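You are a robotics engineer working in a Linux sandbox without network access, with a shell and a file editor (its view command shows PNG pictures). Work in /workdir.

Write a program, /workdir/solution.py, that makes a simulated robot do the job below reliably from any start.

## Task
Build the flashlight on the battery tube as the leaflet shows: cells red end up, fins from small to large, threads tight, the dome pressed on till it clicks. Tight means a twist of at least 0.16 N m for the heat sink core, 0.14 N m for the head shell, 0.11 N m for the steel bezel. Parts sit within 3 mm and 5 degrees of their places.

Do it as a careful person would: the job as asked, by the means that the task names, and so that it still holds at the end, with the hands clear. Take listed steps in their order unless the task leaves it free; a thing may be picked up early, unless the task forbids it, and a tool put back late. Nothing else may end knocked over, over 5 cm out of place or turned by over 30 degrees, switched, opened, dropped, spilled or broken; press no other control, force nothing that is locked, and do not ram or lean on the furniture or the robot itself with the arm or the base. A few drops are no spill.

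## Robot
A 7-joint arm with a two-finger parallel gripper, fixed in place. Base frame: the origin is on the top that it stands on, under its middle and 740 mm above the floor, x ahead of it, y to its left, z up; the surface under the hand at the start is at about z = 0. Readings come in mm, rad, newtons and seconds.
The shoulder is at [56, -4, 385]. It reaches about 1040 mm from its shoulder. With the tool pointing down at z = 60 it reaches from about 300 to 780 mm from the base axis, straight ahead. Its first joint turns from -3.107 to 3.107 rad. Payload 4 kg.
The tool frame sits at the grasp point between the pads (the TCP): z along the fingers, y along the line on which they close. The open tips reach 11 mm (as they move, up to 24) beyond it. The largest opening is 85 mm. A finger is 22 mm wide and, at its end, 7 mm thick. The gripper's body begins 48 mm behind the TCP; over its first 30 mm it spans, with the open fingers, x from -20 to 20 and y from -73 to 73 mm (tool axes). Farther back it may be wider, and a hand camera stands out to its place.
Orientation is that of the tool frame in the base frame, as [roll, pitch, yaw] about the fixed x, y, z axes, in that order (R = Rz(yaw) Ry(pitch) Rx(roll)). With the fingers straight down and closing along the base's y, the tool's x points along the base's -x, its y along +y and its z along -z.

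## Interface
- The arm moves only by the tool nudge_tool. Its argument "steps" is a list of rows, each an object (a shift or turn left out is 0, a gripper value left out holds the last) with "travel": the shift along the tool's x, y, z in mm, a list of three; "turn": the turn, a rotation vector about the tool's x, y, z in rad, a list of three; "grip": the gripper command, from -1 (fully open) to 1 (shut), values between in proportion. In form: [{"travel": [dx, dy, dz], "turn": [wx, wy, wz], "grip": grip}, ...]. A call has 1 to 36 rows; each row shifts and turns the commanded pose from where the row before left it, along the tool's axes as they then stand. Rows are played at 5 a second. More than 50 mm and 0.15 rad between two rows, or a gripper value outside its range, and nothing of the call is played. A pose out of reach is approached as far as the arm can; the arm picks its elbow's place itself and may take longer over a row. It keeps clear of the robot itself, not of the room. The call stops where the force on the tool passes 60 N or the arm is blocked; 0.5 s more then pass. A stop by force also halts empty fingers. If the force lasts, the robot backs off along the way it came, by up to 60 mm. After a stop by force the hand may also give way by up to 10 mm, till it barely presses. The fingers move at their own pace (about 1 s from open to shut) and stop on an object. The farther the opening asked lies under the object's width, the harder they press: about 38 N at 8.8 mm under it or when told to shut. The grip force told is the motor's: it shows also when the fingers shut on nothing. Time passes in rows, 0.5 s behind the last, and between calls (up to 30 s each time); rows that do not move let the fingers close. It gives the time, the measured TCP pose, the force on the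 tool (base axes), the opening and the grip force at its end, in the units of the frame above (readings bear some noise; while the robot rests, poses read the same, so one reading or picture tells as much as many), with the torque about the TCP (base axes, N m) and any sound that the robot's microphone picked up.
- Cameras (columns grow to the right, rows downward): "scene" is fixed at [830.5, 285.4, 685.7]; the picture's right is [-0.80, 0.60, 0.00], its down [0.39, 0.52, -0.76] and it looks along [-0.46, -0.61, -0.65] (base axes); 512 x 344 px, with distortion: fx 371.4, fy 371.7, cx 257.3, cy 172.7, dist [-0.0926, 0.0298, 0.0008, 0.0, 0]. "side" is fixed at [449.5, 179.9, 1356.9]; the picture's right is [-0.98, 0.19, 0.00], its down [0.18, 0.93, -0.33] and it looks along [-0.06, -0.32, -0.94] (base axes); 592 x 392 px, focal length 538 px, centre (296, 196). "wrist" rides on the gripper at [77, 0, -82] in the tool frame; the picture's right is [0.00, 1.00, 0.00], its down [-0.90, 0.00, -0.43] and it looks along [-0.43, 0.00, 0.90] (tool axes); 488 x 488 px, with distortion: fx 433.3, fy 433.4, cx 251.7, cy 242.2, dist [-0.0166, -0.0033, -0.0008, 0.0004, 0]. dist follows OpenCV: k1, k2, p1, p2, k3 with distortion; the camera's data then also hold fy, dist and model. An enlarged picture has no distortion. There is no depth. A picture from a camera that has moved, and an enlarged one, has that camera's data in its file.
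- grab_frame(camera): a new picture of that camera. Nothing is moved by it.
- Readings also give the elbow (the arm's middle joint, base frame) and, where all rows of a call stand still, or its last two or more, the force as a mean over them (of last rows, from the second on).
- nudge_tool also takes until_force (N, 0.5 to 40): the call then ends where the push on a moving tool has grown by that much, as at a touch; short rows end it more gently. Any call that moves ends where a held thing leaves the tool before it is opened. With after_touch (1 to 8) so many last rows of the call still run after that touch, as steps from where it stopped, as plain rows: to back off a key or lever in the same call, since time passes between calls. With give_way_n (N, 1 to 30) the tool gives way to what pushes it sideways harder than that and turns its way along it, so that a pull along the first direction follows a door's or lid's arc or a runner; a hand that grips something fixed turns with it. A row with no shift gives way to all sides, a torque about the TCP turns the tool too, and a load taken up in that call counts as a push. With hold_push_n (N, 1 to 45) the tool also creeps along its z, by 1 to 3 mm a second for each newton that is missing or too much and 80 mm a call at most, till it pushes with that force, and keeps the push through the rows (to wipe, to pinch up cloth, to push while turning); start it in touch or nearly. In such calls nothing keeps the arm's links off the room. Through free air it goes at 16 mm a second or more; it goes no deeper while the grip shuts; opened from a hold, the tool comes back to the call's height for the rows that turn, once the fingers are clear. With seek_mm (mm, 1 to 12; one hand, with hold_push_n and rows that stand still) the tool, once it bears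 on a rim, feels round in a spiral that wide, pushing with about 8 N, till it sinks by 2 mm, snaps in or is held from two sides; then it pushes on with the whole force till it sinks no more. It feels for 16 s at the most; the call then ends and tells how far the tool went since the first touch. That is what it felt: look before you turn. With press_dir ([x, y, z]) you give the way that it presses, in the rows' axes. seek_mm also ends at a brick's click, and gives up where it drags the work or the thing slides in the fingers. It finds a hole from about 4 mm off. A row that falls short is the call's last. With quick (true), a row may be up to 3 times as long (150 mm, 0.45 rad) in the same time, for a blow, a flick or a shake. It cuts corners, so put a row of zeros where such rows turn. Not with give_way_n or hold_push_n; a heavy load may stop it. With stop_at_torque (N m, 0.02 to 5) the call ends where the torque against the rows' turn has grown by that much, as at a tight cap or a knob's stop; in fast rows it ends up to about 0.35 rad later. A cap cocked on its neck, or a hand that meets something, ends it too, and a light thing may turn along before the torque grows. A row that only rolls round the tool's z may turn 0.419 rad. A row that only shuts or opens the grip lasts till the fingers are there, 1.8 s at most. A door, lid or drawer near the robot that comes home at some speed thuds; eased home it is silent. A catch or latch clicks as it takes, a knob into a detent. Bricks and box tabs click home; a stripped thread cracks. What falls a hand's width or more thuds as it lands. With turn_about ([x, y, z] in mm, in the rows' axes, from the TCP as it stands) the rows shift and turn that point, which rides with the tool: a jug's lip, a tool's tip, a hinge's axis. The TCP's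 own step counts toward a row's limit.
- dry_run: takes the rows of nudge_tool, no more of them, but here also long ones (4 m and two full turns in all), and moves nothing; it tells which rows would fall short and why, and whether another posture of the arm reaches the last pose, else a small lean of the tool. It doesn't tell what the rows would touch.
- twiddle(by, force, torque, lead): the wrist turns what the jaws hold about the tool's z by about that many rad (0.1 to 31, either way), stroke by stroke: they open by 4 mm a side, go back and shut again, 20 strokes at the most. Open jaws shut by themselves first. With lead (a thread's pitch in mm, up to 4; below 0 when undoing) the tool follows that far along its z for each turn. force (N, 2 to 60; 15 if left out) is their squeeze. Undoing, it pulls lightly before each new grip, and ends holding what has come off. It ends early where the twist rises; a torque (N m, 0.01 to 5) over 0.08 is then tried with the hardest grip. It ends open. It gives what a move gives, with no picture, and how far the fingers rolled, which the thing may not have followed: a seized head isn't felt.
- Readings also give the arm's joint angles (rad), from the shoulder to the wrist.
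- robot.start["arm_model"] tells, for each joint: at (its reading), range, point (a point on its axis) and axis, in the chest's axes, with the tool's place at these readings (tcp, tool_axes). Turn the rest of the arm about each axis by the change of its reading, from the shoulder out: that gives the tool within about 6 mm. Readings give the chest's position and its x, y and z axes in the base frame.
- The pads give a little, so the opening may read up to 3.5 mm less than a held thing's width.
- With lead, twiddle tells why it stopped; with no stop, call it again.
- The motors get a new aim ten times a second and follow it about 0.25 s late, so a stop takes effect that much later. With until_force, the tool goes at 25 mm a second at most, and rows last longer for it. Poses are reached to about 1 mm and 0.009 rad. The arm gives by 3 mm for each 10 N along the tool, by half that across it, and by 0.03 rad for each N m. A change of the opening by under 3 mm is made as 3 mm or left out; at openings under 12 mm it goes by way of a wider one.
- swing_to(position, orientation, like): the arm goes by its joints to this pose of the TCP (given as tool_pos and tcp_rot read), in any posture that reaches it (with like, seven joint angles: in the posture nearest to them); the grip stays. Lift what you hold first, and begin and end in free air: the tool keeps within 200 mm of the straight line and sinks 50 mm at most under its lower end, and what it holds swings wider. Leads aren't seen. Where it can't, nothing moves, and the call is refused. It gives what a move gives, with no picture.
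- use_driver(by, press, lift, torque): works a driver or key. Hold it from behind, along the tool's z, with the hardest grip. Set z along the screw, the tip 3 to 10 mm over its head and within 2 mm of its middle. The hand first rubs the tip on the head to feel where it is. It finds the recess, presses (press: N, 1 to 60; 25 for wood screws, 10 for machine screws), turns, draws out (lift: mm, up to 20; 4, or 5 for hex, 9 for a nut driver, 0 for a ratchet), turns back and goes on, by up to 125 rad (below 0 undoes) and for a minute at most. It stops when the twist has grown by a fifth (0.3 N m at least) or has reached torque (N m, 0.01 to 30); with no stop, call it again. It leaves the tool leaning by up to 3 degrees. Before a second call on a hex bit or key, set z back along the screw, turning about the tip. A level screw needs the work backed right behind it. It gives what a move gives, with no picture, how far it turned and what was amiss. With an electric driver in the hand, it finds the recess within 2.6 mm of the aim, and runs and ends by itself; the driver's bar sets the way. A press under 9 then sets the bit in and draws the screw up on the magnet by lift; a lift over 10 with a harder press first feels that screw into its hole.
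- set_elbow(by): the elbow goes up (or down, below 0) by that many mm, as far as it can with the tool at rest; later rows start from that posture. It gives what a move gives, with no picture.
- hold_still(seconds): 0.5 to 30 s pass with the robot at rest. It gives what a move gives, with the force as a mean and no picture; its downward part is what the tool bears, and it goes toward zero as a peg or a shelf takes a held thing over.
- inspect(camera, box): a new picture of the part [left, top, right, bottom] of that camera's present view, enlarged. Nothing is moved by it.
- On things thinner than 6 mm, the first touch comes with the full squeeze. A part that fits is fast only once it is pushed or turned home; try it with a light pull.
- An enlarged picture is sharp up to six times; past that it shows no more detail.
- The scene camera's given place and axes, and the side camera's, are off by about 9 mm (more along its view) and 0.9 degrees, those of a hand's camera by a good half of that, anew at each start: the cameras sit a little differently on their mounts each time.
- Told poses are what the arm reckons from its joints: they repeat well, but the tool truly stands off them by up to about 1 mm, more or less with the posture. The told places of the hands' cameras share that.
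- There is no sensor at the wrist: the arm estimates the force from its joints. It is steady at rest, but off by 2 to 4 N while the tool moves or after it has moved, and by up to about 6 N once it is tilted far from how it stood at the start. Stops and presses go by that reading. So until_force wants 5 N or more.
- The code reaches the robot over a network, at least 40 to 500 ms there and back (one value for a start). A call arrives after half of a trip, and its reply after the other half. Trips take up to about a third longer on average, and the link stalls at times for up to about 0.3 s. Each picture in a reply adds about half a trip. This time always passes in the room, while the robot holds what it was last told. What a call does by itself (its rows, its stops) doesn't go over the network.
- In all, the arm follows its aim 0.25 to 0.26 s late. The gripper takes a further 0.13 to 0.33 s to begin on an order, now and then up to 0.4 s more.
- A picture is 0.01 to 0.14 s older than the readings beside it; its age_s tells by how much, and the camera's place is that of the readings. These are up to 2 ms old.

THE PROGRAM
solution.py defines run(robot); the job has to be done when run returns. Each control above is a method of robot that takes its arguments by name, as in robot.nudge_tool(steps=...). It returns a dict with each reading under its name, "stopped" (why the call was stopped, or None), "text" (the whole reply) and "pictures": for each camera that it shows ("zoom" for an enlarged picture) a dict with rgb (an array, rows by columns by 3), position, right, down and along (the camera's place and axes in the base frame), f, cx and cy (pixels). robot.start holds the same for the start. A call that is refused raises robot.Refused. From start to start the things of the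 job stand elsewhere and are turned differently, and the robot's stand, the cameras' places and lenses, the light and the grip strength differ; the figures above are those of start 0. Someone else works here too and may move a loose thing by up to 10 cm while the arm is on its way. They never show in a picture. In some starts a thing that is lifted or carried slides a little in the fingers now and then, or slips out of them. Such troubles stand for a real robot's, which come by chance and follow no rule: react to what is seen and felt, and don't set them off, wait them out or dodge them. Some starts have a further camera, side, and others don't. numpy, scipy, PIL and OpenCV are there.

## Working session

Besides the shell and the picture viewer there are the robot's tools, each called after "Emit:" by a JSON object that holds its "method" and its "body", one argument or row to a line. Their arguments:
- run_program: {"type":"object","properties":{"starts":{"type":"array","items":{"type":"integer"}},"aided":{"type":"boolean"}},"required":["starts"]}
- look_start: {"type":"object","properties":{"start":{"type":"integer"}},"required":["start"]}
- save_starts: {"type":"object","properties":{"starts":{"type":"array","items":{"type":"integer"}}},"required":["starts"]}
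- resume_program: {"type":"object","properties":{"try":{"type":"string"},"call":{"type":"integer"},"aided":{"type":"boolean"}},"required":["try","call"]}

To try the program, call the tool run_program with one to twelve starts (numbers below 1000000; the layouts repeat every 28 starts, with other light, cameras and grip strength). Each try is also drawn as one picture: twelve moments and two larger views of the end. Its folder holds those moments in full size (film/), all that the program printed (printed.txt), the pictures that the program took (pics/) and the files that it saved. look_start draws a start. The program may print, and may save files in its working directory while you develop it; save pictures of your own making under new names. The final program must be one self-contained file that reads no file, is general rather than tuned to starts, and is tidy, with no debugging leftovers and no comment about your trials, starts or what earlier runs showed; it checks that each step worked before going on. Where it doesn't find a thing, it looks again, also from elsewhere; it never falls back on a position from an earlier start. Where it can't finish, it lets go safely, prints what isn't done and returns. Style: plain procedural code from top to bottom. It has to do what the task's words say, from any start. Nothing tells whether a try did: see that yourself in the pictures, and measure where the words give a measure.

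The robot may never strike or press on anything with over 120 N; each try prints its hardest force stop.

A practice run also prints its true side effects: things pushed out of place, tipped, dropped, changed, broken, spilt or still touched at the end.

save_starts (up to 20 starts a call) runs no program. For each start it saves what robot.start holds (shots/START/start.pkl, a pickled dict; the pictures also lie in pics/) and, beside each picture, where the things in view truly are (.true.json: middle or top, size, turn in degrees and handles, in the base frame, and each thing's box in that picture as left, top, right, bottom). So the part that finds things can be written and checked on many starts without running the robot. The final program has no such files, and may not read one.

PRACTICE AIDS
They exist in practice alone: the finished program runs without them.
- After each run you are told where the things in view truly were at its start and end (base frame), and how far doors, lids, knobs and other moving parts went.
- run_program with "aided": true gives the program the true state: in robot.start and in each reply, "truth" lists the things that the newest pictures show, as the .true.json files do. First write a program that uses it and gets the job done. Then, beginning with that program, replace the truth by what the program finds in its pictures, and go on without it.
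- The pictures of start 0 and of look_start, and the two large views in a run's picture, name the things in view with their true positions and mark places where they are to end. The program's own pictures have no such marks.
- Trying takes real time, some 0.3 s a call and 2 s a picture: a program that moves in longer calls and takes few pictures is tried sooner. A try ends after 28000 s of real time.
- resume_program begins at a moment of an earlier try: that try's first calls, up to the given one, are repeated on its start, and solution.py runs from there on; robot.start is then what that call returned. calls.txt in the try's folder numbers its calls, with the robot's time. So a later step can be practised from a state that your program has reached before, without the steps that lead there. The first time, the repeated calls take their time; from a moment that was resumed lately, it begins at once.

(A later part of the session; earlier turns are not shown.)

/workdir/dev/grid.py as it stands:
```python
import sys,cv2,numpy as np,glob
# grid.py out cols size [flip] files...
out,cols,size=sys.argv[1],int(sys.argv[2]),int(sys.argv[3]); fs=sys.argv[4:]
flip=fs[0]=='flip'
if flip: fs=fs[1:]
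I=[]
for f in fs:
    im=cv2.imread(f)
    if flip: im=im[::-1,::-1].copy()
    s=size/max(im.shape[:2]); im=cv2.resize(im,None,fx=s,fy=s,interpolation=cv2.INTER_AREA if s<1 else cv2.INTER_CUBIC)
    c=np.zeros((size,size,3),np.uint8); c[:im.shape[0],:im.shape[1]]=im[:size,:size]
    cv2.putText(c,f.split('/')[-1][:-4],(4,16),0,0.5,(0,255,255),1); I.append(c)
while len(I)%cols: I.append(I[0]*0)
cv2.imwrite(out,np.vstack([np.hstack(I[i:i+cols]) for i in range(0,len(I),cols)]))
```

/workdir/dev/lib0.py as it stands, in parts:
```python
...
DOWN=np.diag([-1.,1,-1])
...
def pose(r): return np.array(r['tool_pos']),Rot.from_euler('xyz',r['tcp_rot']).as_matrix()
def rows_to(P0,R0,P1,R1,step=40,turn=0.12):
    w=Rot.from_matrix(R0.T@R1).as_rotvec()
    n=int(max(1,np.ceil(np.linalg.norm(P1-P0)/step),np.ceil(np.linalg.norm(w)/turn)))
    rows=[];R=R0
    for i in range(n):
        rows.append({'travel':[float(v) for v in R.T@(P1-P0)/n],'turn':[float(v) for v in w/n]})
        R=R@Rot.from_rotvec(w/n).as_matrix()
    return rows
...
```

```bash
cd /workdir; cat $(ls -d runs/* | tail -1)/printed.txt
```

```text
time: 2.5
tool_pos: [470.0, -50.1, 199.1]
tcp_rot: [-3.14, -0.002, 3.142]
force: [0.8, -1.2, 0.1]
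ft_torque: [0.25, 0.11, 0.02]
gripper_width: 85.2
grip_force: 0.0
joint angles: [0.049, 0.529, 0.241, 1.923, -0.182, 0.712, -2.843]
elbow: [273.1, 5.1, 747.8]
joints allow a turn about the tool's z of: [1.047, -6.283]
chest position: [-0.0, -0.0, 384.7]
chest axes: [[1.0, 0.0001, 0.0], [-0.0001, 1.0, 0.0], [0.0, 0.0, 1.0]] dict_keys(['stopped', 'text', 'time', 'tool_pos', 'tcp_rot', 'force', 'ft_torque', 'gripper_width', 'grip_force', 'joint angles', 'elbow', "joints allow a turn about the tool's z of", 'chest position', 'chest axes', 'pictures']) dict_keys([]) 1.0478019714355469
time: 4.1
tool_pos: [470.0, -50.1, 199.1]
tcp_rot: [-3.142, -0.002, -3.14]
force: [0.7, -1.1, 0.0]
mean force: [0.74, -1.13, 0.06]
ft_torque: [0.23, 0.1, 0.03]
gripper_width: 85.2
grip_force: 0.0
joint angles: [0.045, 0.527, 0.237, 1.925, -0.182, 0.71, -2.841]
elbow: [272.9, 3.9, 747.9]
chest position: [-0.0, -0.0, 384.7]
chest axes: [[1.0, 0.0, 0.0], [0.0, 1.0, 0.0], [0.0, 0.0, 1.0]] 1.643876314163208
time=4.8 tool_pos=[470.0, -50.1, 199.1] tcp_rot=[-3.142, -0.002, -3.14] force=[0.8, -1.2, 0.1] ft_torque=[0.24, 0.11, 0.03] gripper_width=85.2 grip_force=0.0 stopped=None
time=5.6 tool_pos=[470.0, -50.1, 199.1] tcp_rot=[-3.142, -0.002, -3.14] force=[0.7, -1.1, 0.1] ft_torque=[0.23, 0.1, 0.03] gripper_width=85.2 grip_force=0.1 stopped=None
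time=6.4 tool_pos=[470.0, -50.0, 199.1] tcp_rot=[-3.142, -0.002, -3.14] force=[-0.3, -0.7, 0.4] ft_torque=[0.19, -0.06, 0.02] gripper_width=85.2 grip_force=0.0 stopped=None
time=7.1 tool_pos=[470.0, -50.0, 199.0] tcp_rot=[-3.142, -0.002, -3.14] force=[-0.3, -0.7, 0.4] ft_torque=[0.19, -0.07, 0.02] gripper_width=85.2 grip_force=0.1 stopped=None
time=7.9 tool_pos=[470.0, -50.0, 199.1] tcp_rot=[-3.142, 0.0, -3.14] force=[-0.3, -0.7, 0.4] ft_torque=[0.19, -0.06, 0.02] gripper_width=85.2 grip_force=0.1 stopped=None
{'stopped': None, 'text': 'would fall short: row 1, 2 (row 1: joint 4 at its end (1 is at the shoulder); short by 146.0 mm and 0.0 rad; no clear posture reaches the last pose from here)', 'would fall short': 'row 1, 2 (row 1: joint 4 at its end (1 is at the shoulder); short by 146.0 mm and 0.0 rad; no clear posture reaches the last pose from here)', 'pictures': {}}
time=9.5 tool_pos=[469.4, -50.6, 35.3] tcp_rot=[-3.14, -0.002, -3.14] force=[-0.5, -2.7, 1.0] ft_torque=[0.42, -0.17, 0.08] gripper_width=85.2 grip_force=0.0 stopped=None
-1 time=10.3 tool_pos=[468.9, -50.4, 34.9] tcp_rot=[-3.142, -0.002, -3.14] force=[-0.7, -2.5, 1.0] ft_torque=[0.37, -0.21, 0.09] gripper_width=85.2 grip_force=0.0 stopped=None
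  touch time=16.8 tool_pos=[469.3, -50.4, 10.7] tcp_rot=[-3.142, 0.0, -3.14] force=[0.3, -1.3, 0.9] ft_torque=[0.22, 0.0, 0.1] gripper_width=85.2 grip_force=0.3 stopped=stopped in row 29: the force on the tool changed by as much as was asked; the commanded pose now lies on the row's line, as far along as the tool got
  hold time=17.8 tool_pos=[469.3, -50.4, 10.7] tcp_rot=[-3.142, 0.0, -3.14] force=[0.3, -1.3, 0.7] ft_torque=[0.21, -0.01, 0.1] gripper_width=85.2 grip_force=0.0 stopped=None
  up time=18.6 tool_pos=[469.7, -49.6, 35.5] tcp_rot=[3.14, 0.002, 3.135] force=[0.5, -1.5, -0.2] ft_torque=[0.28, 0.04, 0.05] gripper_width=85.2 grip_force=0.1 stopped=None
-0.75 time=19.8 tool_pos=[469.7, -49.6, 34.6] tcp_rot=[3.14, 0.002, 3.135] force=[0.2, -2.0, -0.9] ft_torque=[0.37, 0.02, 0.08] gripper_width=74.5 grip_force=0.0 stopped=None
  touch time=24.9 tool_pos=[469.9, -49.3, 14.9] tcp_rot=[3.141, 0.002, 3.135] force=[0.0, -0.1, 0.9] ft_torque=[0.08, -0.02, -0.05] gripper_width=74.5 grip_force=0.1 stopped=stopped in row 22: the force on the tool changed by as much as was asked; the commanded pose now lies on the row's line, as far along as the tool got
  hold time=26.0 tool_pos=[469.4, -50.1, 15.1] tcp_rot=[3.141, 0.002, 3.135] force=[-0.5, -0.2, 0.6] ft_torque=[0.08, -0.09, -0.06] gripper_width=74.5 grip_force=0.5 stopped=None
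  up time=26.7 tool_pos=[469.9, -49.3, 34.5] tcp_rot=[3.14, 0.002, -3.14] force=[0.2, -1.5, 1.2] ft_torque=[0.38, -0.05, -0.02] gripper_width=74.5 grip_force=0.1 stopped=None
-0.5 time=27.7 tool_pos=[470.0, -49.4, 34.5] tcp_rot=[3.14, 0.002, -3.14] force=[0.3, -1.4, 1.2] ft_torque=[0.37, -0.04, -0.02] gripper_width=64.4 grip_force=0.1 stopped=None
  touch time=32.6 tool_pos=[469.8, -49.4, 17.8] tcp_rot=[-3.141, 0.002, -3.14] force=[1.2, -0.5, 2.1] ft_torque=[0.14, 0.1, 0.06] gripper_width=64.4 grip_force=0.2 stopped=stopped in row 21: the force on the tool changed by as much as was asked; the commanded pose now lies on the row's line, as far along as the tool got
  hold time=33.7 tool_pos=[469.8, -49.4, 17.8] tcp_rot=[-3.141, 0.002, -3.14] force=[1.4, -0.6, 1.8] ft_torque=[0.15, 0.09, 0.07] gripper_width=64.4 grip_force=0.3 stopped=None
  up time=34.6 tool_pos=[470.6, -50.1, 35.2] tcp_rot=[-3.14, -0.007, -3.141] force=[0.9, -2.0, 0.7] ft_torque=[0.3, 0.06, -0.07] gripper_width=64.4 grip_force=0.1 stopped=None
-0.25 time=36.0 tool_pos=[470.7, -50.1, 35.1] tcp_rot=[-3.14, -0.007, -3.141] force=[0.9, -2.0, 0.8] ft_torque=[0.29, 0.06, -0.07] gripper_width=53.2 grip_force=0.1 stopped=None
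  touch time=40.2 tool_pos=[470.5, -50.5, 20.5] tcp_rot=[-3.14, -0.007, -3.14] force=[0.2, -1.7, 0.8] ft_torque=[0.21, -0.05, 0.04] gripper_width=53.2 grip_force=0.0 stopped=stopped in row 18: the force on the tool changed by as much as was asked; the commanded pose now lies on the row's line, as far along as the tool got
  hold time=41.3 tool_pos=[470.6, -50.4, 20.5] tcp_rot=[-3.14, -0.007, -3.14] force=[0.2, -1.6, 0.6] ft_torque=[0.21, -0.05, 0.03] gripper_width=53.2 grip_force=0.0 stopped=None
  up time=42.0 tool_pos=[470.0, -49.3, 34.7] tcp_rot=[3.14, 0.005, -3.14] force=[-0.3, -0.9, -0.2] ft_torque=[0.24, -0.13, 0.02] gripper_width=53.2 grip_force=0.1 stopped=None
0 time=43.2 tool_pos=[470.1, -49.4, 34.7] tcp_rot=[3.141, 0.005, -3.14] force=[-0.4, -0.8, -0.2] ft_torque=[0.24, -0.14, 0.01] gripper_width=42.3 grip_force=0.0 stopped=None
  touch time=47.1 tool_pos=[469.4, -49.8, 22.2] tcp_rot=[3.141, 0.005, -3.14] force=[-1.4, -2.2, 0.5] ft_torque=[0.48, -0.26, 0.11] gripper_width=42.3 grip_force=0.1 stopped=stopped in row 16: the force on the tool changed by as much as was asked; the commanded pose now lies on the row's line, as far along as the tool got
time: 47.1
tool_pos: [469.4, -49.8, 22.2]
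tcp_rot: [3.141, 0.005, -3.14]
force: [-1.4, -2.2, 0.5]
ft_torque: [0.48, -0.26, 0.11]
gripper_width: 42.3
grip_force: 0.1
joint angles: [-0.021, 0.929, 0.148, 1.981, -0.483, 0.26, -2.56]
elbow: [397.0, -13.0, 636.1]
joints allow a turn about the tool's z of: [1.222, -6.283]
chest position: [-0.0, -0.0, 384.7]
chest axes: [[1.0, 0.0, 0.0], [0.0, 1.0, 0.0], [0.0, 0.0, 1.0]]
stopped in row 16: the force on the tool changed by as much as was asked; the commanded pose now lies on the row's line, as far along as the tool got
  hold time=48.1 tool_pos=[469.4, -49.7, 22.2] tcp_rot=[3.141, 0.005, -3.14] force=[-1.3, -2.0, 0.4] ft_torque=[0.48, -0.26, 0.11] gripper_width=42.3 grip_force=0.0 stopped=None
  up time=48.9 tool_pos=[470.3, -50.4, 35.0] tcp_rot=[3.141, -0.003, -3.14] force=[0.0, -1.2, -0.4] ft_torque=[0.25, -0.17, 0.06] gripper_width=42.3 grip_force=0.1 stopped=None
0.25 time=50.1 tool_pos=[470.2, -50.4, 35.1] tcp_rot=[3.141, -0.002, 3.142] force=[0.1, -1.0, -0.1] ft_torque=[0.26, -0.12, 0.03] gripper_width=32.5 grip_force=0.0 stopped=None
  touch time=53.8 tool_pos=[470.6, -50.6, 23.3] tcp_rot=[3.141, -0.002, 3.142] force=[-0.1, -0.6, 0.8] ft_torque=[0.06, -0.13, 0.05] gripper_width=32.5 grip_force=0.0 stopped=stopped in row 15: the force on the tool changed by as much as was asked; the commanded pose now lies on the row's line, as far along as the tool got
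  hold time=54.8 tool_pos=[470.5, -50.6, 23.3] tcp_rot=[3.141, -0.002, 3.142] force=[0.0, -0.6, 0.7] ft_torque=[0.07, -0.13, 0.05] gripper_width=32.5 grip_force=0.0 stopped=None
  up time=55.6 tool_pos=[469.7, -49.8, 35.0] tcp_rot=[3.141, -0.002, 3.142] force=[-0.6, -1.1, 0.1] ft_torque=[0.22, -0.17, 0.07] gripper_width=32.5 grip_force=0.1 stopped=None
0.5 time=56.6 tool_pos=[469.6, -49.4, 34.7] tcp_rot=[3.141, -0.002, -3.14] force=[-0.8, -0.9, 0.1] ft_torque=[0.19, -0.19, 0.06] gripper_width=21.2 grip_force=0.0 stopped=None
  touch time=60.2 tool_pos=[470.2, -49.4, 24.1] tcp_rot=[3.141, -0.002, -3.14] force=[0.7, -0.5, 1.0] ft_torque=[0.07, 0.0, 0.14] gripper_width=21.2 grip_force=0.0 stopped=stopped in row 15: the force on the tool changed by as much as was asked; the commanded pose now lies on the row's line, as far along as the tool got
  hold time=61.2 tool_pos=[470.3, -49.4, 24.1] tcp_rot=[3.141, -0.002, -3.14] force=[0.8, -0.4, 0.8] ft_torque=[0.07, 0.0, 0.13] gripper_width=21.2 grip_force=0.1 stopped=None
  up time=62.0 tool_pos=[469.4, -50.2, 34.5] tcp_rot=[3.141, 0.0, 3.135] force=[-1.5, -0.9, 0.2] ft_torque=[0.07, -0.33, 0.0] gripper_width=21.2 grip_force=0.1 stopped=None
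0.75 time=63.4 tool_pos=[469.2, -50.3, 34.4] tcp_rot=[-3.14, 0.0, 3.133] force=[-0.9, -0.7, 0.2] ft_torque=[0.04, -0.24, -0.02] gripper_width=10.4 grip_force=0.1 stopped=None
  touch time=67.0 tool_pos=[470.1, -50.1, 24.2] tcp_rot=[-3.14, 0.0, 3.135] force=[-0.4, -0.9, 0.5] ft_torque=[0.14, -0.21, -0.05] gripper_width=10.4 grip_force=0.1 stopped=stopped in row 15: the force on the tool changed by as much as was asked; the commanded pose now lies on the row's line, as far along as the tool got
  hold time=68.1 tool_pos=[470.0, -50.0, 24.3] tcp_rot=[-3.14, 0.0, 3.135] force=[-0.5, -0.7, 0.2] ft_torque=[0.15, -0.21, -0.05] gripper_width=10.4 grip_force=0.0 stopped=None
  up time=68.9 tool_pos=[469.0, -50.2, 35.2] tcp_rot=[-3.14, 0.0, -3.14] force=[-0.7, -1.6, -0.2] ft_torque=[0.26, -0.21, -0.06] gripper_width=10.4 grip_force=0.0 stopped=None
1 time=70.0 tool_pos=[469.9, -50.0, 35.1] tcp_rot=[-3.14, 0.0, -3.14] force=[-0.7, -1.8, -0.5] ft_torque=[0.29, -0.19, -0.04] gripper_width=0.0 grip_force=28.0 stopped=None
  touch time=73.6 tool_pos=[469.5, -50.1, 23.8] tcp_rot=[-3.14, 0.0, -3.14] force=[-1.5, -2.8, 1.4] ft_torque=[0.51, -0.37, 0.12] gripper_width=0.0 grip_force=29.0 stopped=stopped in row 14: the force on the tool changed by as much as was asked; the commanded pose now lies on the row's line, as far along as the tool got
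  hold time=74.6 tool_pos=[469.5, -50.0, 23.8] tcp_rot=[-3.14, 0.0, -3.14] force=[-1.5, -2.6, 1.1] ft_torque=[0.5, -0.37, 0.13] gripper_width=0.0 grip_force=28.2 stopped=None
  up time=75.4 tool_pos=[469.2, -50.0, 35.0] tcp_rot=[3.141, 0.0, -3.14] force=[-0.6, -0.3, -0.2] ft_torque=[0.14, -0.27, 0.06] gripper_width=0.0 grip_force=28.0 stopped=None
39.62975525856018
```

```bash
cd /workdir; cat dev/lib0.py > solution.py; cat >> solution.py <<'E'
import time
def s2(r): return f"{r['tool_pos']} {r['tcp_rot']} {r['force']} {r['joint angles']}"
def run(robot):
    import sys
    out=open('log.txt','w')
    def P(*a): print(*a,file=out)
    r=robot.start
    r=robot.nudge_tool(steps=rows_to(*pose(r),np.array([400,-250,200.]),DOWN)); P(s2(r))
    for k in range(12):
        r=robot.nudge_tool(steps=[{'travel':[0.25,0,0]}]); P('x',s2(r))
    for k in range(8):
        r=robot.nudge_tool(steps=[{'travel':[-0.25,0,0]}]); P('-x',s2(r))
    for k in range(8):
        r=robot.nudge_tool(steps=[{'travel':[0,0.25,0]}]); P('y',s2(r))
    for k in range(6):
        r=robot.nudge_tool(steps=[{'travel':[0,0,-10]},{'travel':[0,0,10]}]); P('ud',s2(r))
    for k in range(10):
        r=robot.nudge_tool(steps=[{'travel':[0,0,3]}]); P('d',s2(r))
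    out.close()
E
```

```text
(no output)
```

Emit:
{"method": "run_program", "body": {
  "starts": [0]
}}

```text
start 0: the program ran to its end; ended at 36 s after 45 calls; force stops 0; side effects: none; picture: runs/008_start0/film.png
truly, at the start (base frame, mm): yellow cell middle [406.0, -414.0, 38.0], turned -177.0 degrees; yellow cell middle [358.0, -417.0, 38.0], turned -137.0 degrees; yellow cell middle [270.0, -89.0, 33.0], turned -133.0 degrees; driver board middle [635.0, -105.0, 7.0], turned 36.0 degrees; dimmer ring middle [444.0, -323.0, 9.0], turned -33.0 degrees; spacer ring middle [669.0, -257.0, 17.0], turned 179.0 degrees; small copper fin middle [584.0, -337.0, 18.0], turned 179.0 degrees; spacer ring middle [668.0, -339.0, 17.0], turned 179.0 degrees; medium copper fin middle [583.0, -419.0, 18.0], turned 179.0 degrees; spacer ring middle [667.0, -421.0, 17.0], turned 179.0 degrees; large copper fin middle [585.0, -255.0, 18.0], turned 179.0 degrees; led pill middle [367.0, -155.0, 7.0], turned 94.0 degrees; reflector middle [30.0, -422.0, 22.0], turned 156.0 degrees; glow gasket middle [135.0, -333.0, 15.0], turned -180.0 degrees; domed lens middle [135.0, -251.0, 19.0], turned -180.0 degrees; heat sink core middle [503.0, -205.0, 25.0], turned 106.0 degrees
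truly, at the end (base frame, mm): yellow cell middle [406.0, -414.0, 38.0], turned -177.0 degrees; yellow cell middle [358.0, -417.0, 38.0], turned -137.0 degrees; yellow cell middle [270.0, -89.0, 33.0], turned -133.0 degrees; driver board middle [635.0, -105.0, 7.0], turned 36.0 degrees; dimmer ring middle [444.0, -323.0, 9.0], turned -33.0 degrees; spacer ring middle [669.0, -257.0, 17.0], turned 179.0 degrees; small copper fin middle [584.0, -337.0, 18.0], turned 179.0 degrees; spacer ring middle [668.0, -339.0, 17.0], turned 179.0 degrees; medium copper fin middle [583.0, -419.0, 18.0], turned 179.0 degrees; spacer ring middle [667.0, -421.0, 17.0], turned 179.0 degrees; large copper fin middle [585.0, -255.0, 18.0], turned 179.0 degrees; led pill middle [367.0, -155.0, 7.0], turned 94.0 degrees; reflector middle [30.0, -422.0, 22.0], turned 156.0 degrees; glow gasket middle [135.0, -333.0, 15.0], turned -180.0 degrees; domed lens middle [135.0, -251.0, 19.0], turned -180.0 degrees; heat sink core middle [503.0, -205.0, 25.0], turned 106.0 degrees
```

```bash
cd /workdir; cat $(ls -d runs/* | tail -1)/log.txt
```

```text
[399.7, -250.2, 200.1] [-3.138, -0.002, 3.141] [0.9, -2.0, -0.4] [-0.599, 0.536, 0.052, 1.89, -0.037, 0.716, -2.47]
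x [399.7, -250.6, 200.4] [3.141, 0.0, -3.14] [1.0, -1.5, 0.2] [-0.604, 0.536, 0.051, 1.887, -0.037, 0.719, -2.466]
x [399.7, -250.6, 200.4] [3.141, -0.002, -3.14] [1.0, -1.5, 0.2] [-0.604, 0.536, 0.051, 1.887, -0.037, 0.719, -2.466]
x [399.7, -250.6, 200.4] [3.141, 0.0, -3.14] [1.0, -1.6, 0.2] [-0.604, 0.536, 0.051, 1.887, -0.037, 0.719, -2.466]
x [399.7, -250.6, 200.4] [3.141, -0.002, -3.14] [1.0, -1.5, 0.2] [-0.604, 0.536, 0.051, 1.887, -0.037, 0.719, -2.466]
x [398.7, -249.9, 200.3] [3.141, 0.0, -3.14] [1.1, -1.5, 0.5] [-0.602, 0.534, 0.051, 1.892, -0.038, 0.717, -2.466]
x [398.7, -249.9, 200.3] [3.141, 0.0, -3.14] [1.1, -1.5, 0.4] [-0.602, 0.534, 0.051, 1.892, -0.038, 0.717, -2.466]
x [398.7, -249.9, 200.3] [3.141, 0.0, -3.14] [1.1, -1.5, 0.5] [-0.602, 0.534, 0.051, 1.892, -0.038, 0.717, -2.466]
x [398.2, -250.7, 200.3] [3.141, 0.0, 3.141] [1.1, -1.5, 0.0] [-0.606, 0.534, 0.051, 1.892, -0.038, 0.717, -2.463]
x [398.2, -250.6, 200.2] [3.141, 0.0, -3.14] [1.1, -1.5, 0.0] [-0.606, 0.534, 0.051, 1.892, -0.038, 0.717, -2.464]
x [398.2, -250.6, 200.2] [3.141, 0.0, -3.14] [1.1, -1.5, -0.1] [-0.606, 0.534, 0.051, 1.892, -0.038, 0.717, -2.464]
x [397.8, -250.3, 200.2] [3.141, 0.0, -3.14] [0.7, -2.1, 1.0] [-0.606, 0.532, 0.051, 1.894, -0.038, 0.716, -2.463]
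x [397.7, -250.2, 199.9] [3.141, -0.002, -3.14] [0.7, -2.1, 1.0] [-0.606, 0.534, 0.051, 1.894, -0.038, 0.716, -2.463]
-x [397.7, -250.3, 200.0] [3.141, 0.0, -3.14] [0.7, -2.1, 1.0] [-0.606, 0.534, 0.051, 1.894, -0.038, 0.716, -2.463]
-x [397.7, -250.3, 200.0] [3.141, 0.0, -3.14] [0.6, -2.2, 1.0] [-0.606, 0.534, 0.051, 1.894, -0.038, 0.716, -2.463]
-x [397.7, -250.2, 200.0] [3.141, 0.0, -3.14] [0.7, -2.2, 1.0] [-0.606, 0.534, 0.051, 1.894, -0.038, 0.716, -2.463]
-x [397.7, -250.2, 200.0] [3.141, 0.0, -3.14] [0.6, -2.1, 1.0] [-0.606, 0.534, 0.051, 1.894, -0.038, 0.716, -2.463]
-x [397.7, -250.3, 200.0] [3.141, 0.0, -3.14] [0.7, -2.2, 1.1] [-0.606, 0.534, 0.051, 1.894, -0.038, 0.716, -2.463]
-x [398.6, -250.2, 199.9] [3.141, -0.002, -3.14] [0.6, -1.5, 0.8] [-0.602, 0.536, 0.051, 1.89, -0.038, 0.717, -2.464]
-x [398.5, -250.3, 200.2] [3.141, 0.0, -3.14] [0.7, -1.6, 0.8] [-0.604, 0.534, 0.051, 1.892, -0.038, 0.717, -2.464]
-x [398.5, -250.3, 200.1] [3.141, 0.0, -3.14] [0.6, -1.5, 0.8] [-0.604, 0.534, 0.051, 1.892, -0.038, 0.717, -2.464]
y [398.5, -250.3, 200.1] [3.141, 0.0, -3.14] [0.6, -1.5, 0.8] [-0.604, 0.534, 0.051, 1.892, -0.038, 0.717, -2.464]
y [399.1, -249.8, 200.0] [3.141, 0.0, -3.14] [0.2, -1.3, 0.7] [-0.6, 0.534, 0.051, 1.892, -0.038, 0.717, -2.466]
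y [399.1, -249.8, 200.0] [3.141, 0.0, -3.14] [0.1, -1.3, 0.6] [-0.6, 0.534, 0.051, 1.892, -0.038, 0.717, -2.466]
y [399.1, -249.8, 200.0] [3.141, 0.0, -3.14] [0.1, -1.4, 0.7] [-0.6, 0.534, 0.051, 1.892, -0.038, 0.717, -2.466]
y [399.1, -249.8, 200.0] [3.141, 0.0, -3.14] [0.1, -1.3, 0.7] [-0.6, 0.534, 0.051, 1.892, -0.038, 0.717, -2.466]
y [399.1, -249.8, 200.0] [3.141, 0.0, -3.14] [0.1, -1.3, 0.7] [-0.6, 0.534, 0.051, 1.892, -0.038, 0.717, -2.466]
y [399.1, -249.8, 200.0] [3.141, 0.0, -3.14] [0.1, -1.3, 0.6] [-0.6, 0.534, 0.051, 1.892, -0.038, 0.717, -2.466]
y [399.0, -248.3, 199.9] [3.141, -0.002, -3.14] [0.5, -1.8, 1.6] [-0.599, 0.532, 0.052, 1.895, -0.038, 0.716, -2.468]
ud [399.5, -248.8, 199.7] [3.141, -0.002, -3.14] [0.3, 0.1, 0.2] [-0.595, 0.534, 0.056, 1.892, -0.042, 0.717, -2.466]
ud [399.0, -248.5, 199.7] [3.141, -0.002, -3.14] [-0.4, -0.7, -1.4] [-0.593, 0.534, 0.059, 1.894, -0.045, 0.716, -2.463]
ud [399.1, -248.5, 199.6] [3.141, -0.002, -3.14] [-0.1, -1.0, 0.4] [-0.59, 0.534, 0.063, 1.894, -0.047, 0.716, -2.459]
ud [399.4, -248.7, 199.9] [3.141, -0.002, -3.14] [0.4, -1.0, 0.2] [-0.588, 0.534, 0.066, 1.894, -0.051, 0.717, -2.457]
ud [399.2, -248.5, 199.9] [3.141, -0.002, -3.14] [-0.7, -0.1, 0.4] [-0.585, 0.534, 0.07, 1.894, -0.054, 0.717, -2.454]
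ud [399.4, -248.6, 199.6] [3.141, 0.0, -3.14] [-0.3, -0.6, -0.6] [-0.583, 0.534, 0.075, 1.894, -0.056, 0.716, -2.452]
d [399.2, -248.4, 197.0] [3.141, -0.002, -3.14] [0.2, -1.3, 0.6] [-0.583, 0.539, 0.075, 1.895, -0.058, 0.709, -2.45]
d [399.2, -248.3, 193.5] [3.141, -0.002, -3.14] [0.7, -0.8, 0.4] [-0.581, 0.546, 0.075, 1.901, -0.059, 0.698, -2.449]
d [399.3, -248.6, 191.0] [3.141, 0.0, -3.14] [0.0, -0.2, 0.8] [-0.581, 0.552, 0.075, 1.902, -0.059, 0.691, -2.449]
d [399.0, -248.3, 187.3] [3.141, -0.002, -3.14] [0.6, -0.7, 1.1] [-0.6, 0.559, 0.049, 1.904, -0.04, 0.681, -2.468]
d [398.9, -248.3, 184.3] [3.141, -0.002, -3.14] [0.7, -1.2, -0.1] [-0.6, 0.564, 0.049, 1.908, -0.04, 0.672, -2.466]
d [399.1, -248.4, 182.1] [3.141, 0.0, -3.14] [1.0, -0.2, 0.0] [-0.6, 0.569, 0.049, 1.909, -0.042, 0.665, -2.466]
d [398.9, -248.3, 178.7] [3.141, 0.0, -3.14] [0.6, -0.5, 1.1] [-0.6, 0.574, 0.051, 1.913, -0.044, 0.654, -2.464]
d [399.2, -248.4, 176.0] [3.141, -0.002, -3.14] [0.3, -1.7, 1.5] [-0.6, 0.579, 0.051, 1.915, -0.044, 0.649, -2.464]
d [399.0, -248.4, 172.8] [3.141, -0.002, -3.14] [0.5, -0.6, 0.3] [-0.599, 0.586, 0.051, 1.918, -0.045, 0.639, -2.463]
d [398.9, -248.3, 169.6] [3.141, -0.002, -3.14] [0.4, -0.7, -0.1] [-0.599, 0.593, 0.051, 1.92, -0.047, 0.63, -2.461]
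```

```bash
cd /workdir
python3 - <<'E'
import pickle,numpy as np
from scipy.spatial.transform import Rotation as Rot
np.set_printoptions(precision=3,suppress=True)
for s in (0,1,10,19):
    st=pickle.load(open(f'shots/{s}/start.pkl','rb')); m=st['arm_model']
    pt=np.array(m['point'])+st['chest position']; ax=np.array(m['axis']); tcp=np.array(m['tcp'])+st['chest position']; T=np.array(m['tool_axes'])
    for j in range(6,-1,-1):
        R=Rot.from_rotvec(-m['at'][j]*ax[j]/np.linalg.norm(ax[j])).as_matrix()
        pt[j+1:]=(pt[j+1:]-pt[j])@R.T+pt[j]; ax[j+1:]=ax[j+1:]@R.T; tcp=R@(tcp-pt[j])+pt[j]; T=T@R.T
    print(s,np.hstack([pt,ax]) if s in(0,19) else pt[[1,3,5]],tcp,T,m['range'][3],sep='\n')
E
```

```text
0
[[  60.       0.     256.4      0.       0.       1.   ]
 [  60.024   -5.374  384.7     -0.       1.       0.   ]
 [  60.032  -11.728  595.09     0.       0.      -1.   ]
 [  59.972   -5.412  805.467   -0.       1.       0.   ]
 [  59.953    0.975 1013.924    0.       0.      -1.   ]
 [  59.945    1.129 1119.77    -0.       1.       0.   ]
 [  59.91     1.247 1287.27    -0.       0.      -1.   ]]
[  59.924    1.166 1429.27 ]
[[-1. -0.  0.]
 [ 0. -1. -0.]
 [ 0. -0.  1.]]
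[0.03491, 2.53073]
1
[[  60.1     -5.276  384.8  ]
 [  60.066   -5.306  805.546]
 [  59.985    1.289 1119.948]]
[  59.985    1.423 1429.448]
[[-1. -0.  0.]
 [ 0. -1. -0.]
 [ 0. -0.  1.]]
[0.03491, 2.53073]
10
[[  59.978   -5.385  384.7  ]
 [  59.959   -5.348  805.494]
 [  59.923    1.147 1119.858]]
[  59.807    1.425 1429.358]
[[-1. -0. -0.]
 [ 0. -1.  0.]
 [-0.  0.  1.]]
[0.03491, 2.53073]
19
[[  60.       0.     256.6      0.       0.       1.   ]
 [  59.968   -5.36   384.9     -0.       1.       0.   ]
 [  59.998  -11.711  595.361   -0.      -0.      -1.   ]
 [  59.983   -5.381  805.671   -0.       1.       0.   ]
 [  59.991    0.952 1014.121   -0.       0.      -1.   ]
 [  59.921    1.176 1120.053   -0.       1.       0.   ]
 [  59.996    1.331 1287.553   -0.       0.      -1.   ]]
[  60.       1.302 1429.553]
[[-1. -0.  0.]
 [ 0. -1. -0.]
 [ 0. -0.  1.]]
[0.03491, 2.53073]
```

```bash
cd /workdir; cat > dev/lib1.py <<'E'
import numpy as np, cv2, pickle
from scipy.spatial.transform import Rotation as Rot
SH=np.array([60,0,384.7]);U,F,H=420.8,314.3,309.5
LIM=np.array([[-3.054,3.054],[-2.199,2.199],[-3.054,3.054],[0.035,2.53],[-3.054,3.054],[-2.042,2.042],[-3.054,3.054]])
def save(n,p):
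    pickle.dump(p,open(n+'.pkl','wb'))
def Rz(a): return Rot.from_euler('z',a).as_matrix()
def Ry(a): return Rot.from_euler('y',a).as_matrix()
def Rx(a): return Rot.from_euler('x',a).as_matrix()
DOWN=np.diag([-1.,1,-1])
def eul(R): return [float(v) for v in Rot.from_matrix(R).as_euler('xyz')]
def wrap(a): return (a+np.pi)%(2*np.pi)-np.pi
def ik(P,R,margin=0.06):
    W=P-H*R[:,2]-SH; d=np.linalg.norm(W)
    c=(d*d-U*U-F*F)/(2*U*F)
    if c>0.975: return None
    q4=np.arccos(max(c,-1)); q1=np.arctan2(W[1],W[0]); q2=np.arctan2(np.hypot(*W[:2]),W[2])-np.arctan2(F*np.sin(q4),U+F*np.cos(q4))
    M=(Rz(q1)@Ry(q2+q4)).T@R@np.diag([-1,-1,1.])
    q6=np.arccos(np.clip(M[2,2],-1,1)); q5=-np.arctan2(M[1,2],M[0,2]); q7=-np.arctan2(M[2,1],-M[2,0])
    if abs(q5)>np.pi/2: q5,q6,q7=wrap(q5+np.pi),-q6,wrap(q7+np.pi)
    q=np.array([q1,q2,0,q4,q5,q6,q7])
    if np.all(q>LIM[:,0]+margin) and np.all(q<LIM[:,1]-margin): return q
def proj(p,X):
    d=np.asarray(X,float)-p['position']
    z=d@p['along']
    return np.stack([p['f']*(d@p['right'])/z+p['cx'],p['f']*(d@p['down'])/z+p['cy']],-1)
CAM=np.array([77,0,-82.])
def viewpose(X,az,el,dist,roll=0):
    al=np.array([np.cos(az)*np.cos(el),np.sin(az)*np.cos(el),-np.sin(el)])
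    R=Rot.from_rotvec(al*roll).as_matrix()@Rz(az)@Ry(-(np.pi/2-np.arcsin(0.4303)-el))@DOWN
    return np.array(X)-dist*al-R@CAM,R
def go(robot,P,R):
    q=ik(P,R)
    if q is None: return None
    try: return robot.swing_to(position=[float(v) for v in P],orientation=eul(R),like=[float(v) for v in q])
    except robot.Refused as e:
        print('refused',P.round(),q.round(2),e)
def zoom(robot,P,R,X,size,n):
    c=P+R@CAM; d=R.T@(np.array(X)-c); z=d@[-0.4303,0,0.9027]
    u=np.array([251.7+433*d[1]/z,242.2+433*(d@[-0.9027,0,-0.4303])/z]); h=min(243,max(41,size/2*433/z))
    u=np.clip(u,h,488-h)
    r=robot.inspect(camera='wrist',box=[int(u[0]-h),int(u[1]-h),int(u[0]+h),int(u[1]+h)]); p=r['pictures']['zoom']; p['tool']=(r['tool_pos'],r['tcp_rot']); p['X']=X; save(n,p)
def pose(r): return np.array(r['tool_pos']),Rot.from_euler('xyz',r['tcp_rot']).as_matrix()
def rows_to(P0,R0,P1,R1,step=40,turn=0.12):
    w=Rot.from_matrix(R0.T@R1).as_rotvec()
    n=int(max(1,np.ceil(np.linalg.norm(P1-P0)/step),np.ceil(np.linalg.norm(w)/turn)))
    rows=[];R=R0
    for i in range(n):
        rows.append({'travel':[float(v) for v in R.T@(P1-P0)/n],'turn':[float(v) for v in w/n]})
        R=R@Rot.from_rotvec(w/n).as_matrix()
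    return rows
def short(r): return ' '.join(f'{k}={r.get(k)}' for k in ('time','tool_pos','tcp_rot','force','ft_torque','gripper_width','grip_force','stopped'))
def rays(p,uv):
    K=np.array([[p['f'],0,p['cx']],[0,p.get('fy',p['f']),p['cy']],[0,0,1]])
    x=cv2.undistortPoints(np.asarray(uv,float).reshape(-1,1,2),K,np.asarray(p.get('dist',np.zeros(5)),float))[:,0]
    return p['along']+x[:,:1]*p['right']+x[:,1:]*p['down']
def onplane(p,uv,z):
    d=rays(p,uv); return p['position']+d*((z-p['position'][2])/d[:,2])[:,None]
def projd(p,X):
    d=X-p['position']; z=np.maximum(d@p['along'],1); x=(d@p['right'])/z; y=(d@p['down'])/z
    k=p.get('dist',np.zeros(5)); r2=np.minimum(x*x+y*y,1.2); g=1+k[0]*r2+k[1]*r2*r2
    return np.stack([p['f']*(x*g+2*k[2]*x*y+k[3]*(r2+2*x*x))+p['cx'],p.get('fy',p['f'])*(y*g+k[2]*(r2+2*y*y)+2*k[3]*x*y)+p['cy']],-1)
def kit_frame(p):
    g=np.stack(np.meshgrid(np.arange(-1100,1100,5.),np.arange(-1100,1100,5.),[6.]),-1)[:,:,0]
    uv=projd(p,g).astype(np.float32); im=cv2.remap(p['rgb'],uv[...,0],uv[...,1],cv2.INTER_LINEAR).astype(float)+1
    m=(im[...,2]>1.3*im[...,0])&(im[...,1]>1.2*im[...,0])&(im[...,2]>60)&(im[...,2]<1.5*im[...,1])&(np.hypot(g[...,0],g[...,1])<1100)
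    m=cv2.morphologyEx(m.astype(np.uint8),cv2.MORPH_CLOSE,np.ones((5,5)))
    cs=[cv2.minAreaRect(c) for c in cv2.findContours(m,cv2.RETR_EXTERNAL,cv2.CHAIN_APPROX_SIMPLE)[0]]
    cs=sorted(cs,key=lambda c:-min(c[1]))[:2]
    a,b=[np.array(c[0])*5-1100 for c in cs]
    u=(b-a)/np.linalg.norm(b-a); v=np.array([-u[1],u[0]]); c=(a+b)/2
    if v@c>0: u,v=-u,-v
    return c,u,v,[np.round(np.array(c[1])*5) for c in cs],np.linalg.norm(b-a)
E
python3 - <<'E'
import sys; sys.path.insert(0,'/workdir/dev')
from lib1 import *
import json
for s in range(28):
    st=pickle.load(open(f'/workdir/shots/{s}/start.pkl','rb'))
    c,u,v,sz,d=kit_frame(st['pictures']['scene'])
    T=json.load(open(f'/workdir/shots/{s}/pics/000_scene.true.json'))['things']
    X=np.array([t['centre'][:2] for t in T])-c
    print(s,c.round(),round(np.degrees(np.arctan2(u[1],u[0]))),sz,round(d),'u',(X@u).min().round(),(X@u).max().round(),'v',(X@v).min().round(),(X@v).max().round())
E
```

```text
0 [ 343. -329.] -1 [array([240., 255.]), array([239., 253.])] 449 u -311.0 326.0 v -101.0 238.0
1 [ 416. -264.] -1 [array([255., 250.]), array([240., 245.])] 428 u -265.0 284.0 v -136.0 256.0
2 [ 411. -287.] -7 [array([228., 239.]), array([225., 235.])] 445 u -247.0 310.0 v -202.0 246.0
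3 [ 437. -190.] 10 [array([262., 240.]), array([235., 245.])] 478 u -489.0 316.0 v -172.0 200.0
4 [ 420. -283.] 0 [array([235., 245.]), array([245., 235.])] 425 u -293.0 279.0 v -184.0 180.0
5 [ 425. -271.] -1 [array([248., 238.]), array([235., 240.])] 461 u -242.0 315.0 v -140.0 190.0
6 [ 332. -339.] 0 [array([255., 245.]), array([240., 255.])] 450 u -198.0 330.0 v -98.0 210.0
7 [ 346. -281.] 0 [array([245., 240.]), array([235., 250.])] 433 u -211.0 303.0 v -85.0 185.0
8 [ 422. -231.] 0 [array([235., 275.]), array([230., 245.])] 400 u -320.0 277.0 v -221.0 276.0
9 [ 405. -230.] -1 [array([240., 245.]), array([240., 255.])] 435 u -426.0 396.0 v -134.0 74.0
10 [612. 299.] 178 [array([240., 245.]), array([244., 238.])] 442 u -226.0 334.0 v -104.0 227.0
11 [ 435. -239.] 0 [array([240., 245.]), array([235., 245.])] 425 u -436.0 346.0 v -172.0 95.0
12 [554. 355.] 179 [array([235., 245.]), array([235., 250.])] 423 u -212.0 418.0 v -130.0 287.0
13 [ 415. -219.] -1 [array([245., 233.]), array([248., 232.])] 439 u -433.0 307.0 v -116.0 168.0
14 [ 384. -259.] -2 [array([255., 245.]), array([255., 244.])] 462 u -426.0 347.0 v -74.0 247.0
15 [ 355. -284.] -8 [array([245., 239.]), array([235., 240.])] 455 u -272.0 355.0 v -181.0 162.0
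16 [ 333. -328.] -6 [array([247., 251.]), array([245., 265.])] 491 u -363.0 455.0 v -101.0 219.0
17 [ 642. -164.] 136 [array([240., 247.]), array([237., 283.])] 436 u -396.0 406.0 v -112.0 238.0
18 [ 257. -325.] -8 [array([235., 240.]), array([234., 244.])] 479 u -231.0 364.0 v -191.0 191.0
19 [340. 312.] 91 [array([255., 245.]), array([265., 245.])] 460 u -365.0 444.0 v -129.0 121.0
20 [ 249. -338.] 1 [array([240., 250.]), array([240., 245.])] 448 u -250.0 351.0 v -112.0 273.0
21 [ 353. -354.] 1 [array([263., 240.]), array([240., 255.])] 449 u -168.0 471.0 v -104.0 262.0
22 [ 350. -312.] 1 [array([245., 250.]), array([245., 250.])] 440 u -427.0 301.0 v -140.0 263.0
23 [486. 106.] 45 [array([251., 230.]), array([244., 230.])] 424 u -268.0 413.0 v -187.0 256.0
24 [ 345. -286.] -5 [array([248., 239.]), array([235., 250.])] 483 u -282.0 409.0 v -105.0 158.0
25 [ 384. -228.] 1 [array([240., 255.]), array([240., 250.])] 443 u -385.0 403.0 v -91.0 196.0
26 [ 427. -295.] -1 [array([240., 250.]), array([236., 115.])] 376 u -446.0 384.0 v -125.0 190.0
27 [ 405. -330.] -1 [array([235., 245.]), array([235., 245.])] 425 u -310.0 411.0 v -166.0 249.0
```

```bash
cd /workdir; python3 dev/grid.py dev/a.png 4 300 runs/007_start0/g{-1,-0.25,0.5,1}.png; cat dev/lib1.py > solution.py; cat >> solution.py <<'E'
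def best_view(X,dist,q0,els=(1.5707,1.4,1.25,1.1,0.95)):
    for el in els:
        best=None
        for az in np.arange(0,6.28,0.2618):
            for roll in ((0,) if el>1.56 else np.arange(0,6.28,0.5236)):
                P,R=viewpose(X,az,el,dist,roll); q=ik(P,R,0.12)
                if q is not None:
                    c=np.abs(q-q0).sum()+abs(q[6])*0.5
                    if best is None or c<best[0]: best=(c,P,R,q)
        if best: return best[1:]
def run(robot):
    c,u,v,_,_=kit_frame(robot.start['pictures']['scene'])
    q=np.array(robot.start['joint angles']); out=[]
    r=robot.nudge_tool(steps=[{'travel':[0,0,-30]}]*3)
    for a,b in [(-360,170),(-180,170),(0,170),(180,170),(360,170),(360,-70),(180,-70),(0,-70),(-180,-70),(-360,-70)]:
        X=np.append(c+a*u+b*v,0); b=best_view(X,470,q)
        if b is None: print('none',X); continue
        r=go(robot,b[0],b[1])
        if r is None: continue
        q=b[2]; r=robot.grab_frame(camera='wrist'); p=r['pictures']['wrist']; p['tool']=(r['tool_pos'],r['tcp_rot']); out.append(p); print(r['time'],q.round(2),r['joint angles'])
    save('survey',dict(views=out,c=c,u=u,v=v,start=robot.start))
    X=np.append(c+55*v,40); k=0
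    for yaw in (-2.4,-0.8,0.8,2.4):
        az=np.arctan2(X[1],X[0]-60)+np.pi+yaw
        for el in (1.13,1.5707):
            P,R=viewpose(X,az,el,280)
            if go(robot,P,R): zoom(robot,P,R,X,260,f'cal{k}'); k+=1
E
```

```text
(no output)
```

Emit:
{"method": "run_program", "body": {
  "starts": [0,12]
}}

```text
start 0: the program crashed; ended at 4 s after 4 calls; force stops 0; side effects: none; picture: runs/009_start0/film.png
truly, at the start (base frame, mm): yellow cell middle [406.0, -414.0, 38.0], turned -177.0 degrees; yellow cell middle [358.0, -417.0, 38.0], turned -137.0 degrees; yellow cell middle [270.0, -89.0, 33.0], turned -133.0 degrees; driver board middle [635.0, -105.0, 7.0], turned 36.0 degrees; dimmer ring middle [444.0, -323.0, 9.0], turned -33.0 degrees; spacer ring middle [669.0, -257.0, 17.0], turned 179.0 degrees; small copper fin middle [584.0, -337.0, 18.0], turned 179.0 degrees; spacer ring middle [668.0, -339.0, 17.0], turned 179.0 degrees; medium copper fin middle [583.0, -419.0, 18.0], turned 179.0 degrees; spacer ring middle [667.0, -421.0, 17.0], turned 179.0 degrees; large copper fin middle [585.0, -255.0, 18.0], turned 179.0 degrees; led pill middle [367.0, -155.0, 7.0], turned 94.0 degrees; reflector middle [30.0, -422.0, 22.0], turned 156.0 degrees; glow gasket middle [135.0, -333.0, 15.0], turned -180.0 degrees; domed lens middle [135.0, -251.0, 19.0], turned -180.0 degrees; heat sink core middle [503.0, -205.0, 25.0], turned 106.0 degrees
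truly, at the end (base frame, mm): yellow cell middle [406.0, -414.0, 38.0], turned -177.0 degrees; yellow cell middle [358.0, -417.0, 38.0], turned -137.0 degrees; yellow cell middle [270.0, -89.0, 33.0], turned -133.0 degrees; driver board middle [635.0, -105.0, 7.0], turned 36.0 degrees; dimmer ring middle [444.0, -323.0, 9.0], turned -33.0 degrees; spacer ring middle [669.0, -257.0, 17.0], turned 179.0 degrees; small copper fin middle [584.0, -337.0, 18.0], turned 179.0 degrees; spacer ring middle [668.0, -339.0, 17.0], turned 179.0 degrees; medium copper fin middle [583.0, -419.0, 18.0], turned 179.0 degrees; spacer ring middle [667.0, -421.0, 17.0], turned 179.0 degrees; large copper fin middle [585.0, -255.0, 18.0], turned 179.0 degrees; led pill middle [367.0, -155.0, 7.0], turned 94.0 degrees; centring ring middle [219.0, -333.0, 17.0], turned -180.0 degrees; reflector middle [30.0, -422.0, 22.0], turned 156.0 degrees; glow gasket middle [135.0, -333.0, 15.0], turned -180.0 degrees; domed lens middle [135.0, -251.0, 19.0], turned -180.0 degrees
refused [  22. -150.  363.] [-1.01 -0.23  0.    2.31  0.38  1.33 -2.28] it found no way there; nothing moved
Traceback (most recent call last):
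  File "solution.py", line 93, in run
    q=b[2]; r=robot.grab_frame(camera='wrist'); p=r['pictures']['wrist']; p['tool']=(r['tool_pos'],r['tcp_rot']); out.append(p); print(r['time'],q.round(2),r['joint angles'])
                                                                                     ~^^^^^^^^^^^^
KeyError: 'tool_pos'

start 12: the program crashed; ended at 7 s after 3 calls; force stops 0; side effects: none; picture: runs/009_start12/film.png
truly, at the start (base frame, mm): yellow cell middle [249.0, 489.0, 33.0], turned -29.0 degrees; yellow cell middle [526.0, 467.0, 33.0], turned -114.0 degrees; yellow cell middle [588.0, 348.0, 33.0], turned -5.0 degrees; driver board middle [155.0, 346.0, 7.0], turned -165.0 degrees; dimmer ring middle [137.0, 435.0, 5.0], turned -155.0 degrees; spacer ring middle [251.0, 251.0, 17.0], turned 0.0 degrees; small copper fin middle [335.0, 333.0, 18.0], turned 0.0 degrees; spacer ring middle [251.0, 333.0, 17.0], turned 0.0 degrees; medium copper fin middle [335.0, 415.0, 18.0], turned 0.0 degrees; spacer ring middle [251.0, 415.0, 17.0], turned 0.0 degrees; large copper fin middle [335.0, 251.0, 18.0], turned 0.0 degrees; led pill middle [421.0, 168.0, 7.0], turned -14.0 degrees; centring ring middle [681.0, 333.0, 17.0], turned 0.0 degrees; reflector middle [612.0, 67.0, 16.0], turned 179.0 degrees; glow gasket middle [765.0, 333.0, 15.0], turned 0.0 degrees; domed lens middle [765.0, 251.0, 19.0], turned 0.0 degrees
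truly, at the end (base frame, mm): yellow cell middle [249.0, 489.0, 33.0], turned -29.0 degrees; yellow cell middle [526.0, 467.0, 33.0], turned -114.0 degrees; yellow cell middle [588.0, 348.0, 33.0], turned -5.0 degrees; driver board middle [155.0, 346.0, 7.0], turned -165.0 degrees; dimmer ring middle [137.0, 435.0, 5.0], turned -155.0 degrees; spacer ring middle [251.0, 251.0, 17.0], turned 0.0 degrees; small copper fin middle [335.0, 333.0, 18.0], turned 0.0 degrees; spacer ring middle [251.0, 333.0, 17.0], turned 0.0 degrees; medium copper fin middle [335.0, 415.0, 18.0], turned 0.0 degrees; spacer ring middle [251.0, 415.0, 17.0], turned 0.0 degrees; large copper fin middle [335.0, 251.0, 18.0], turned 0.0 degrees; led pill middle [421.0, 168.0, 7.0], turned -14.0 degrees; centring ring middle [681.0, 333.0, 17.0], turned 0.0 degrees; reflector middle [612.0, 67.0, 16.0], turned 179.0 degrees; glow gasket middle [765.0, 333.0, 15.0], turned 0.0 degrees; domed lens middle [765.0, 251.0, 19.0], turned 0.0 degrees
Traceback (most recent call last):
  File "solution.py", line 93, in run
    q=b[2]; r=robot.grab_frame(camera='wrist'); p=r['pictures']['wrist']; p['tool']=(r['tool_pos'],r['tcp_rot']); out.append(p); print(r['time'],q.round(2),r['joint angles'])
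                                                                                     ~^^^^^^^^^^^^
KeyError: 'tool_pos'
```

```bash
cd /workdir; ls -lt --time-style=full-iso runs/*/calls.txt runs/*/survey.pkl | head -4
```

```text
-rw-r--r-- 1 agent agent  106 1970-01-01 00:00:00.000000000 +0000 runs/004_start0/calls.txt
-rw-r--r-- 1 agent agent  265 1970-01-01 00:00:00.000000000 +0000 runs/005_start0/calls.txt
-rw-r--r-- 1 agent agent 1200 1970-01-01 00:00:00.000000000 +0000 runs/006_start0/calls.txt
-rw-r--r-- 1 agent agent 1113 1970-01-01 00:00:00.000000000 +0000 runs/007_start0/calls.txtls: cannot access 'runs/*/survey.pkl': No such file or directory
```

View /workdir/dev/a.png

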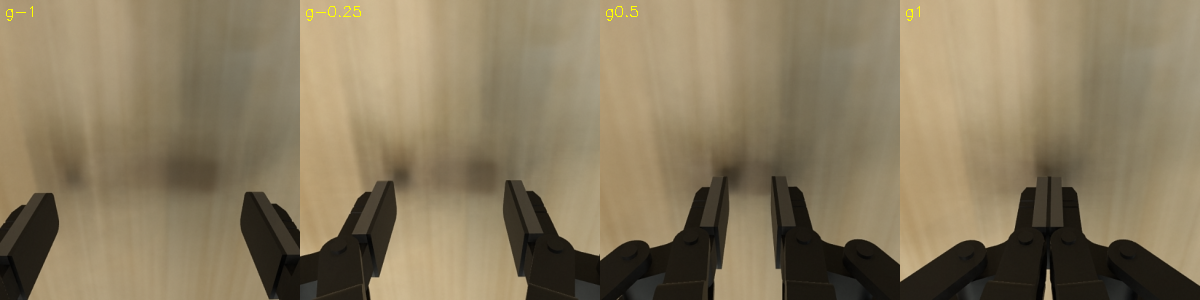

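```bash
cd /workdir; sed -i "s/ p\['tool'\]=(r\['tool_pos'\],r\['tcp_rot'\]);//" dev/lib1.py; cat >> dev/lib1.py <<'E'
def views_of(X,dist,q0,els=(1.5707,1.4,1.25,1.1,0.95),clear=190):
    for el in els:
        L=[]
        for az in np.arange(0,6.28,0.2618):
            for roll in ((0,) if el>1.56 else np.arange(0,6.28,0.5236)):
                P,R=viewpose(X,az,el,dist,roll); q=ik(P,R,0.12)
                if q is not None and np.hypot(P[0]-60,P[1])>clear and np.hypot(*((P+R@CAM)[:2]-[60,0]))>clear:
                    L.append((np.abs(q-q0).sum()+abs(q[6])*0.5,P,R,q))
        L.sort(key=lambda t:t[0])
        for t in L[:2]: yield t[1:]
E
cat dev/lib1.py > solution.py; cat >> solution.py <<'E'
def run(robot):
    c,u,v,_,_=kit_frame(robot.start['pictures']['scene'])
    q=np.array(robot.start['joint angles']); out=[]
    r=robot.nudge_tool(steps=[{'travel':[0,0,-30]}]*3)
    for a,b in [(-360,170),(-180,170),(0,170),(180,170),(360,170),(360,-70),(180,-70),(0,-70),(-180,-70),(-360,-70)]:
        X=np.append(c+a*u+b*v,0)
        for P,R,q1 in views_of(X,470,q):
            r=go(robot,P,R)
            if r: break
        if r is None: continue
        q=q1; p=robot.grab_frame(camera='wrist')['pictures']['wrist']; out.append(p); print(r['time'],q.round(2),r['joint angles'])
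    save('survey',dict(views=out,c=c,u=u,v=v,start=robot.start))
    X=np.append(c+55*v,40); k=0
    for yaw in (-2.4,-0.8,0.8,2.4):
        az=np.arctan2(X[1],X[0]-60)+np.pi+yaw
        for el in (1.13,1.5707):
            P,R=viewpose(X,az,el,280)
            if go(robot,P,R): zoom(robot,P,R,X,260,f'cal{k}'); k+=1
E
```

```text
(no output)
```

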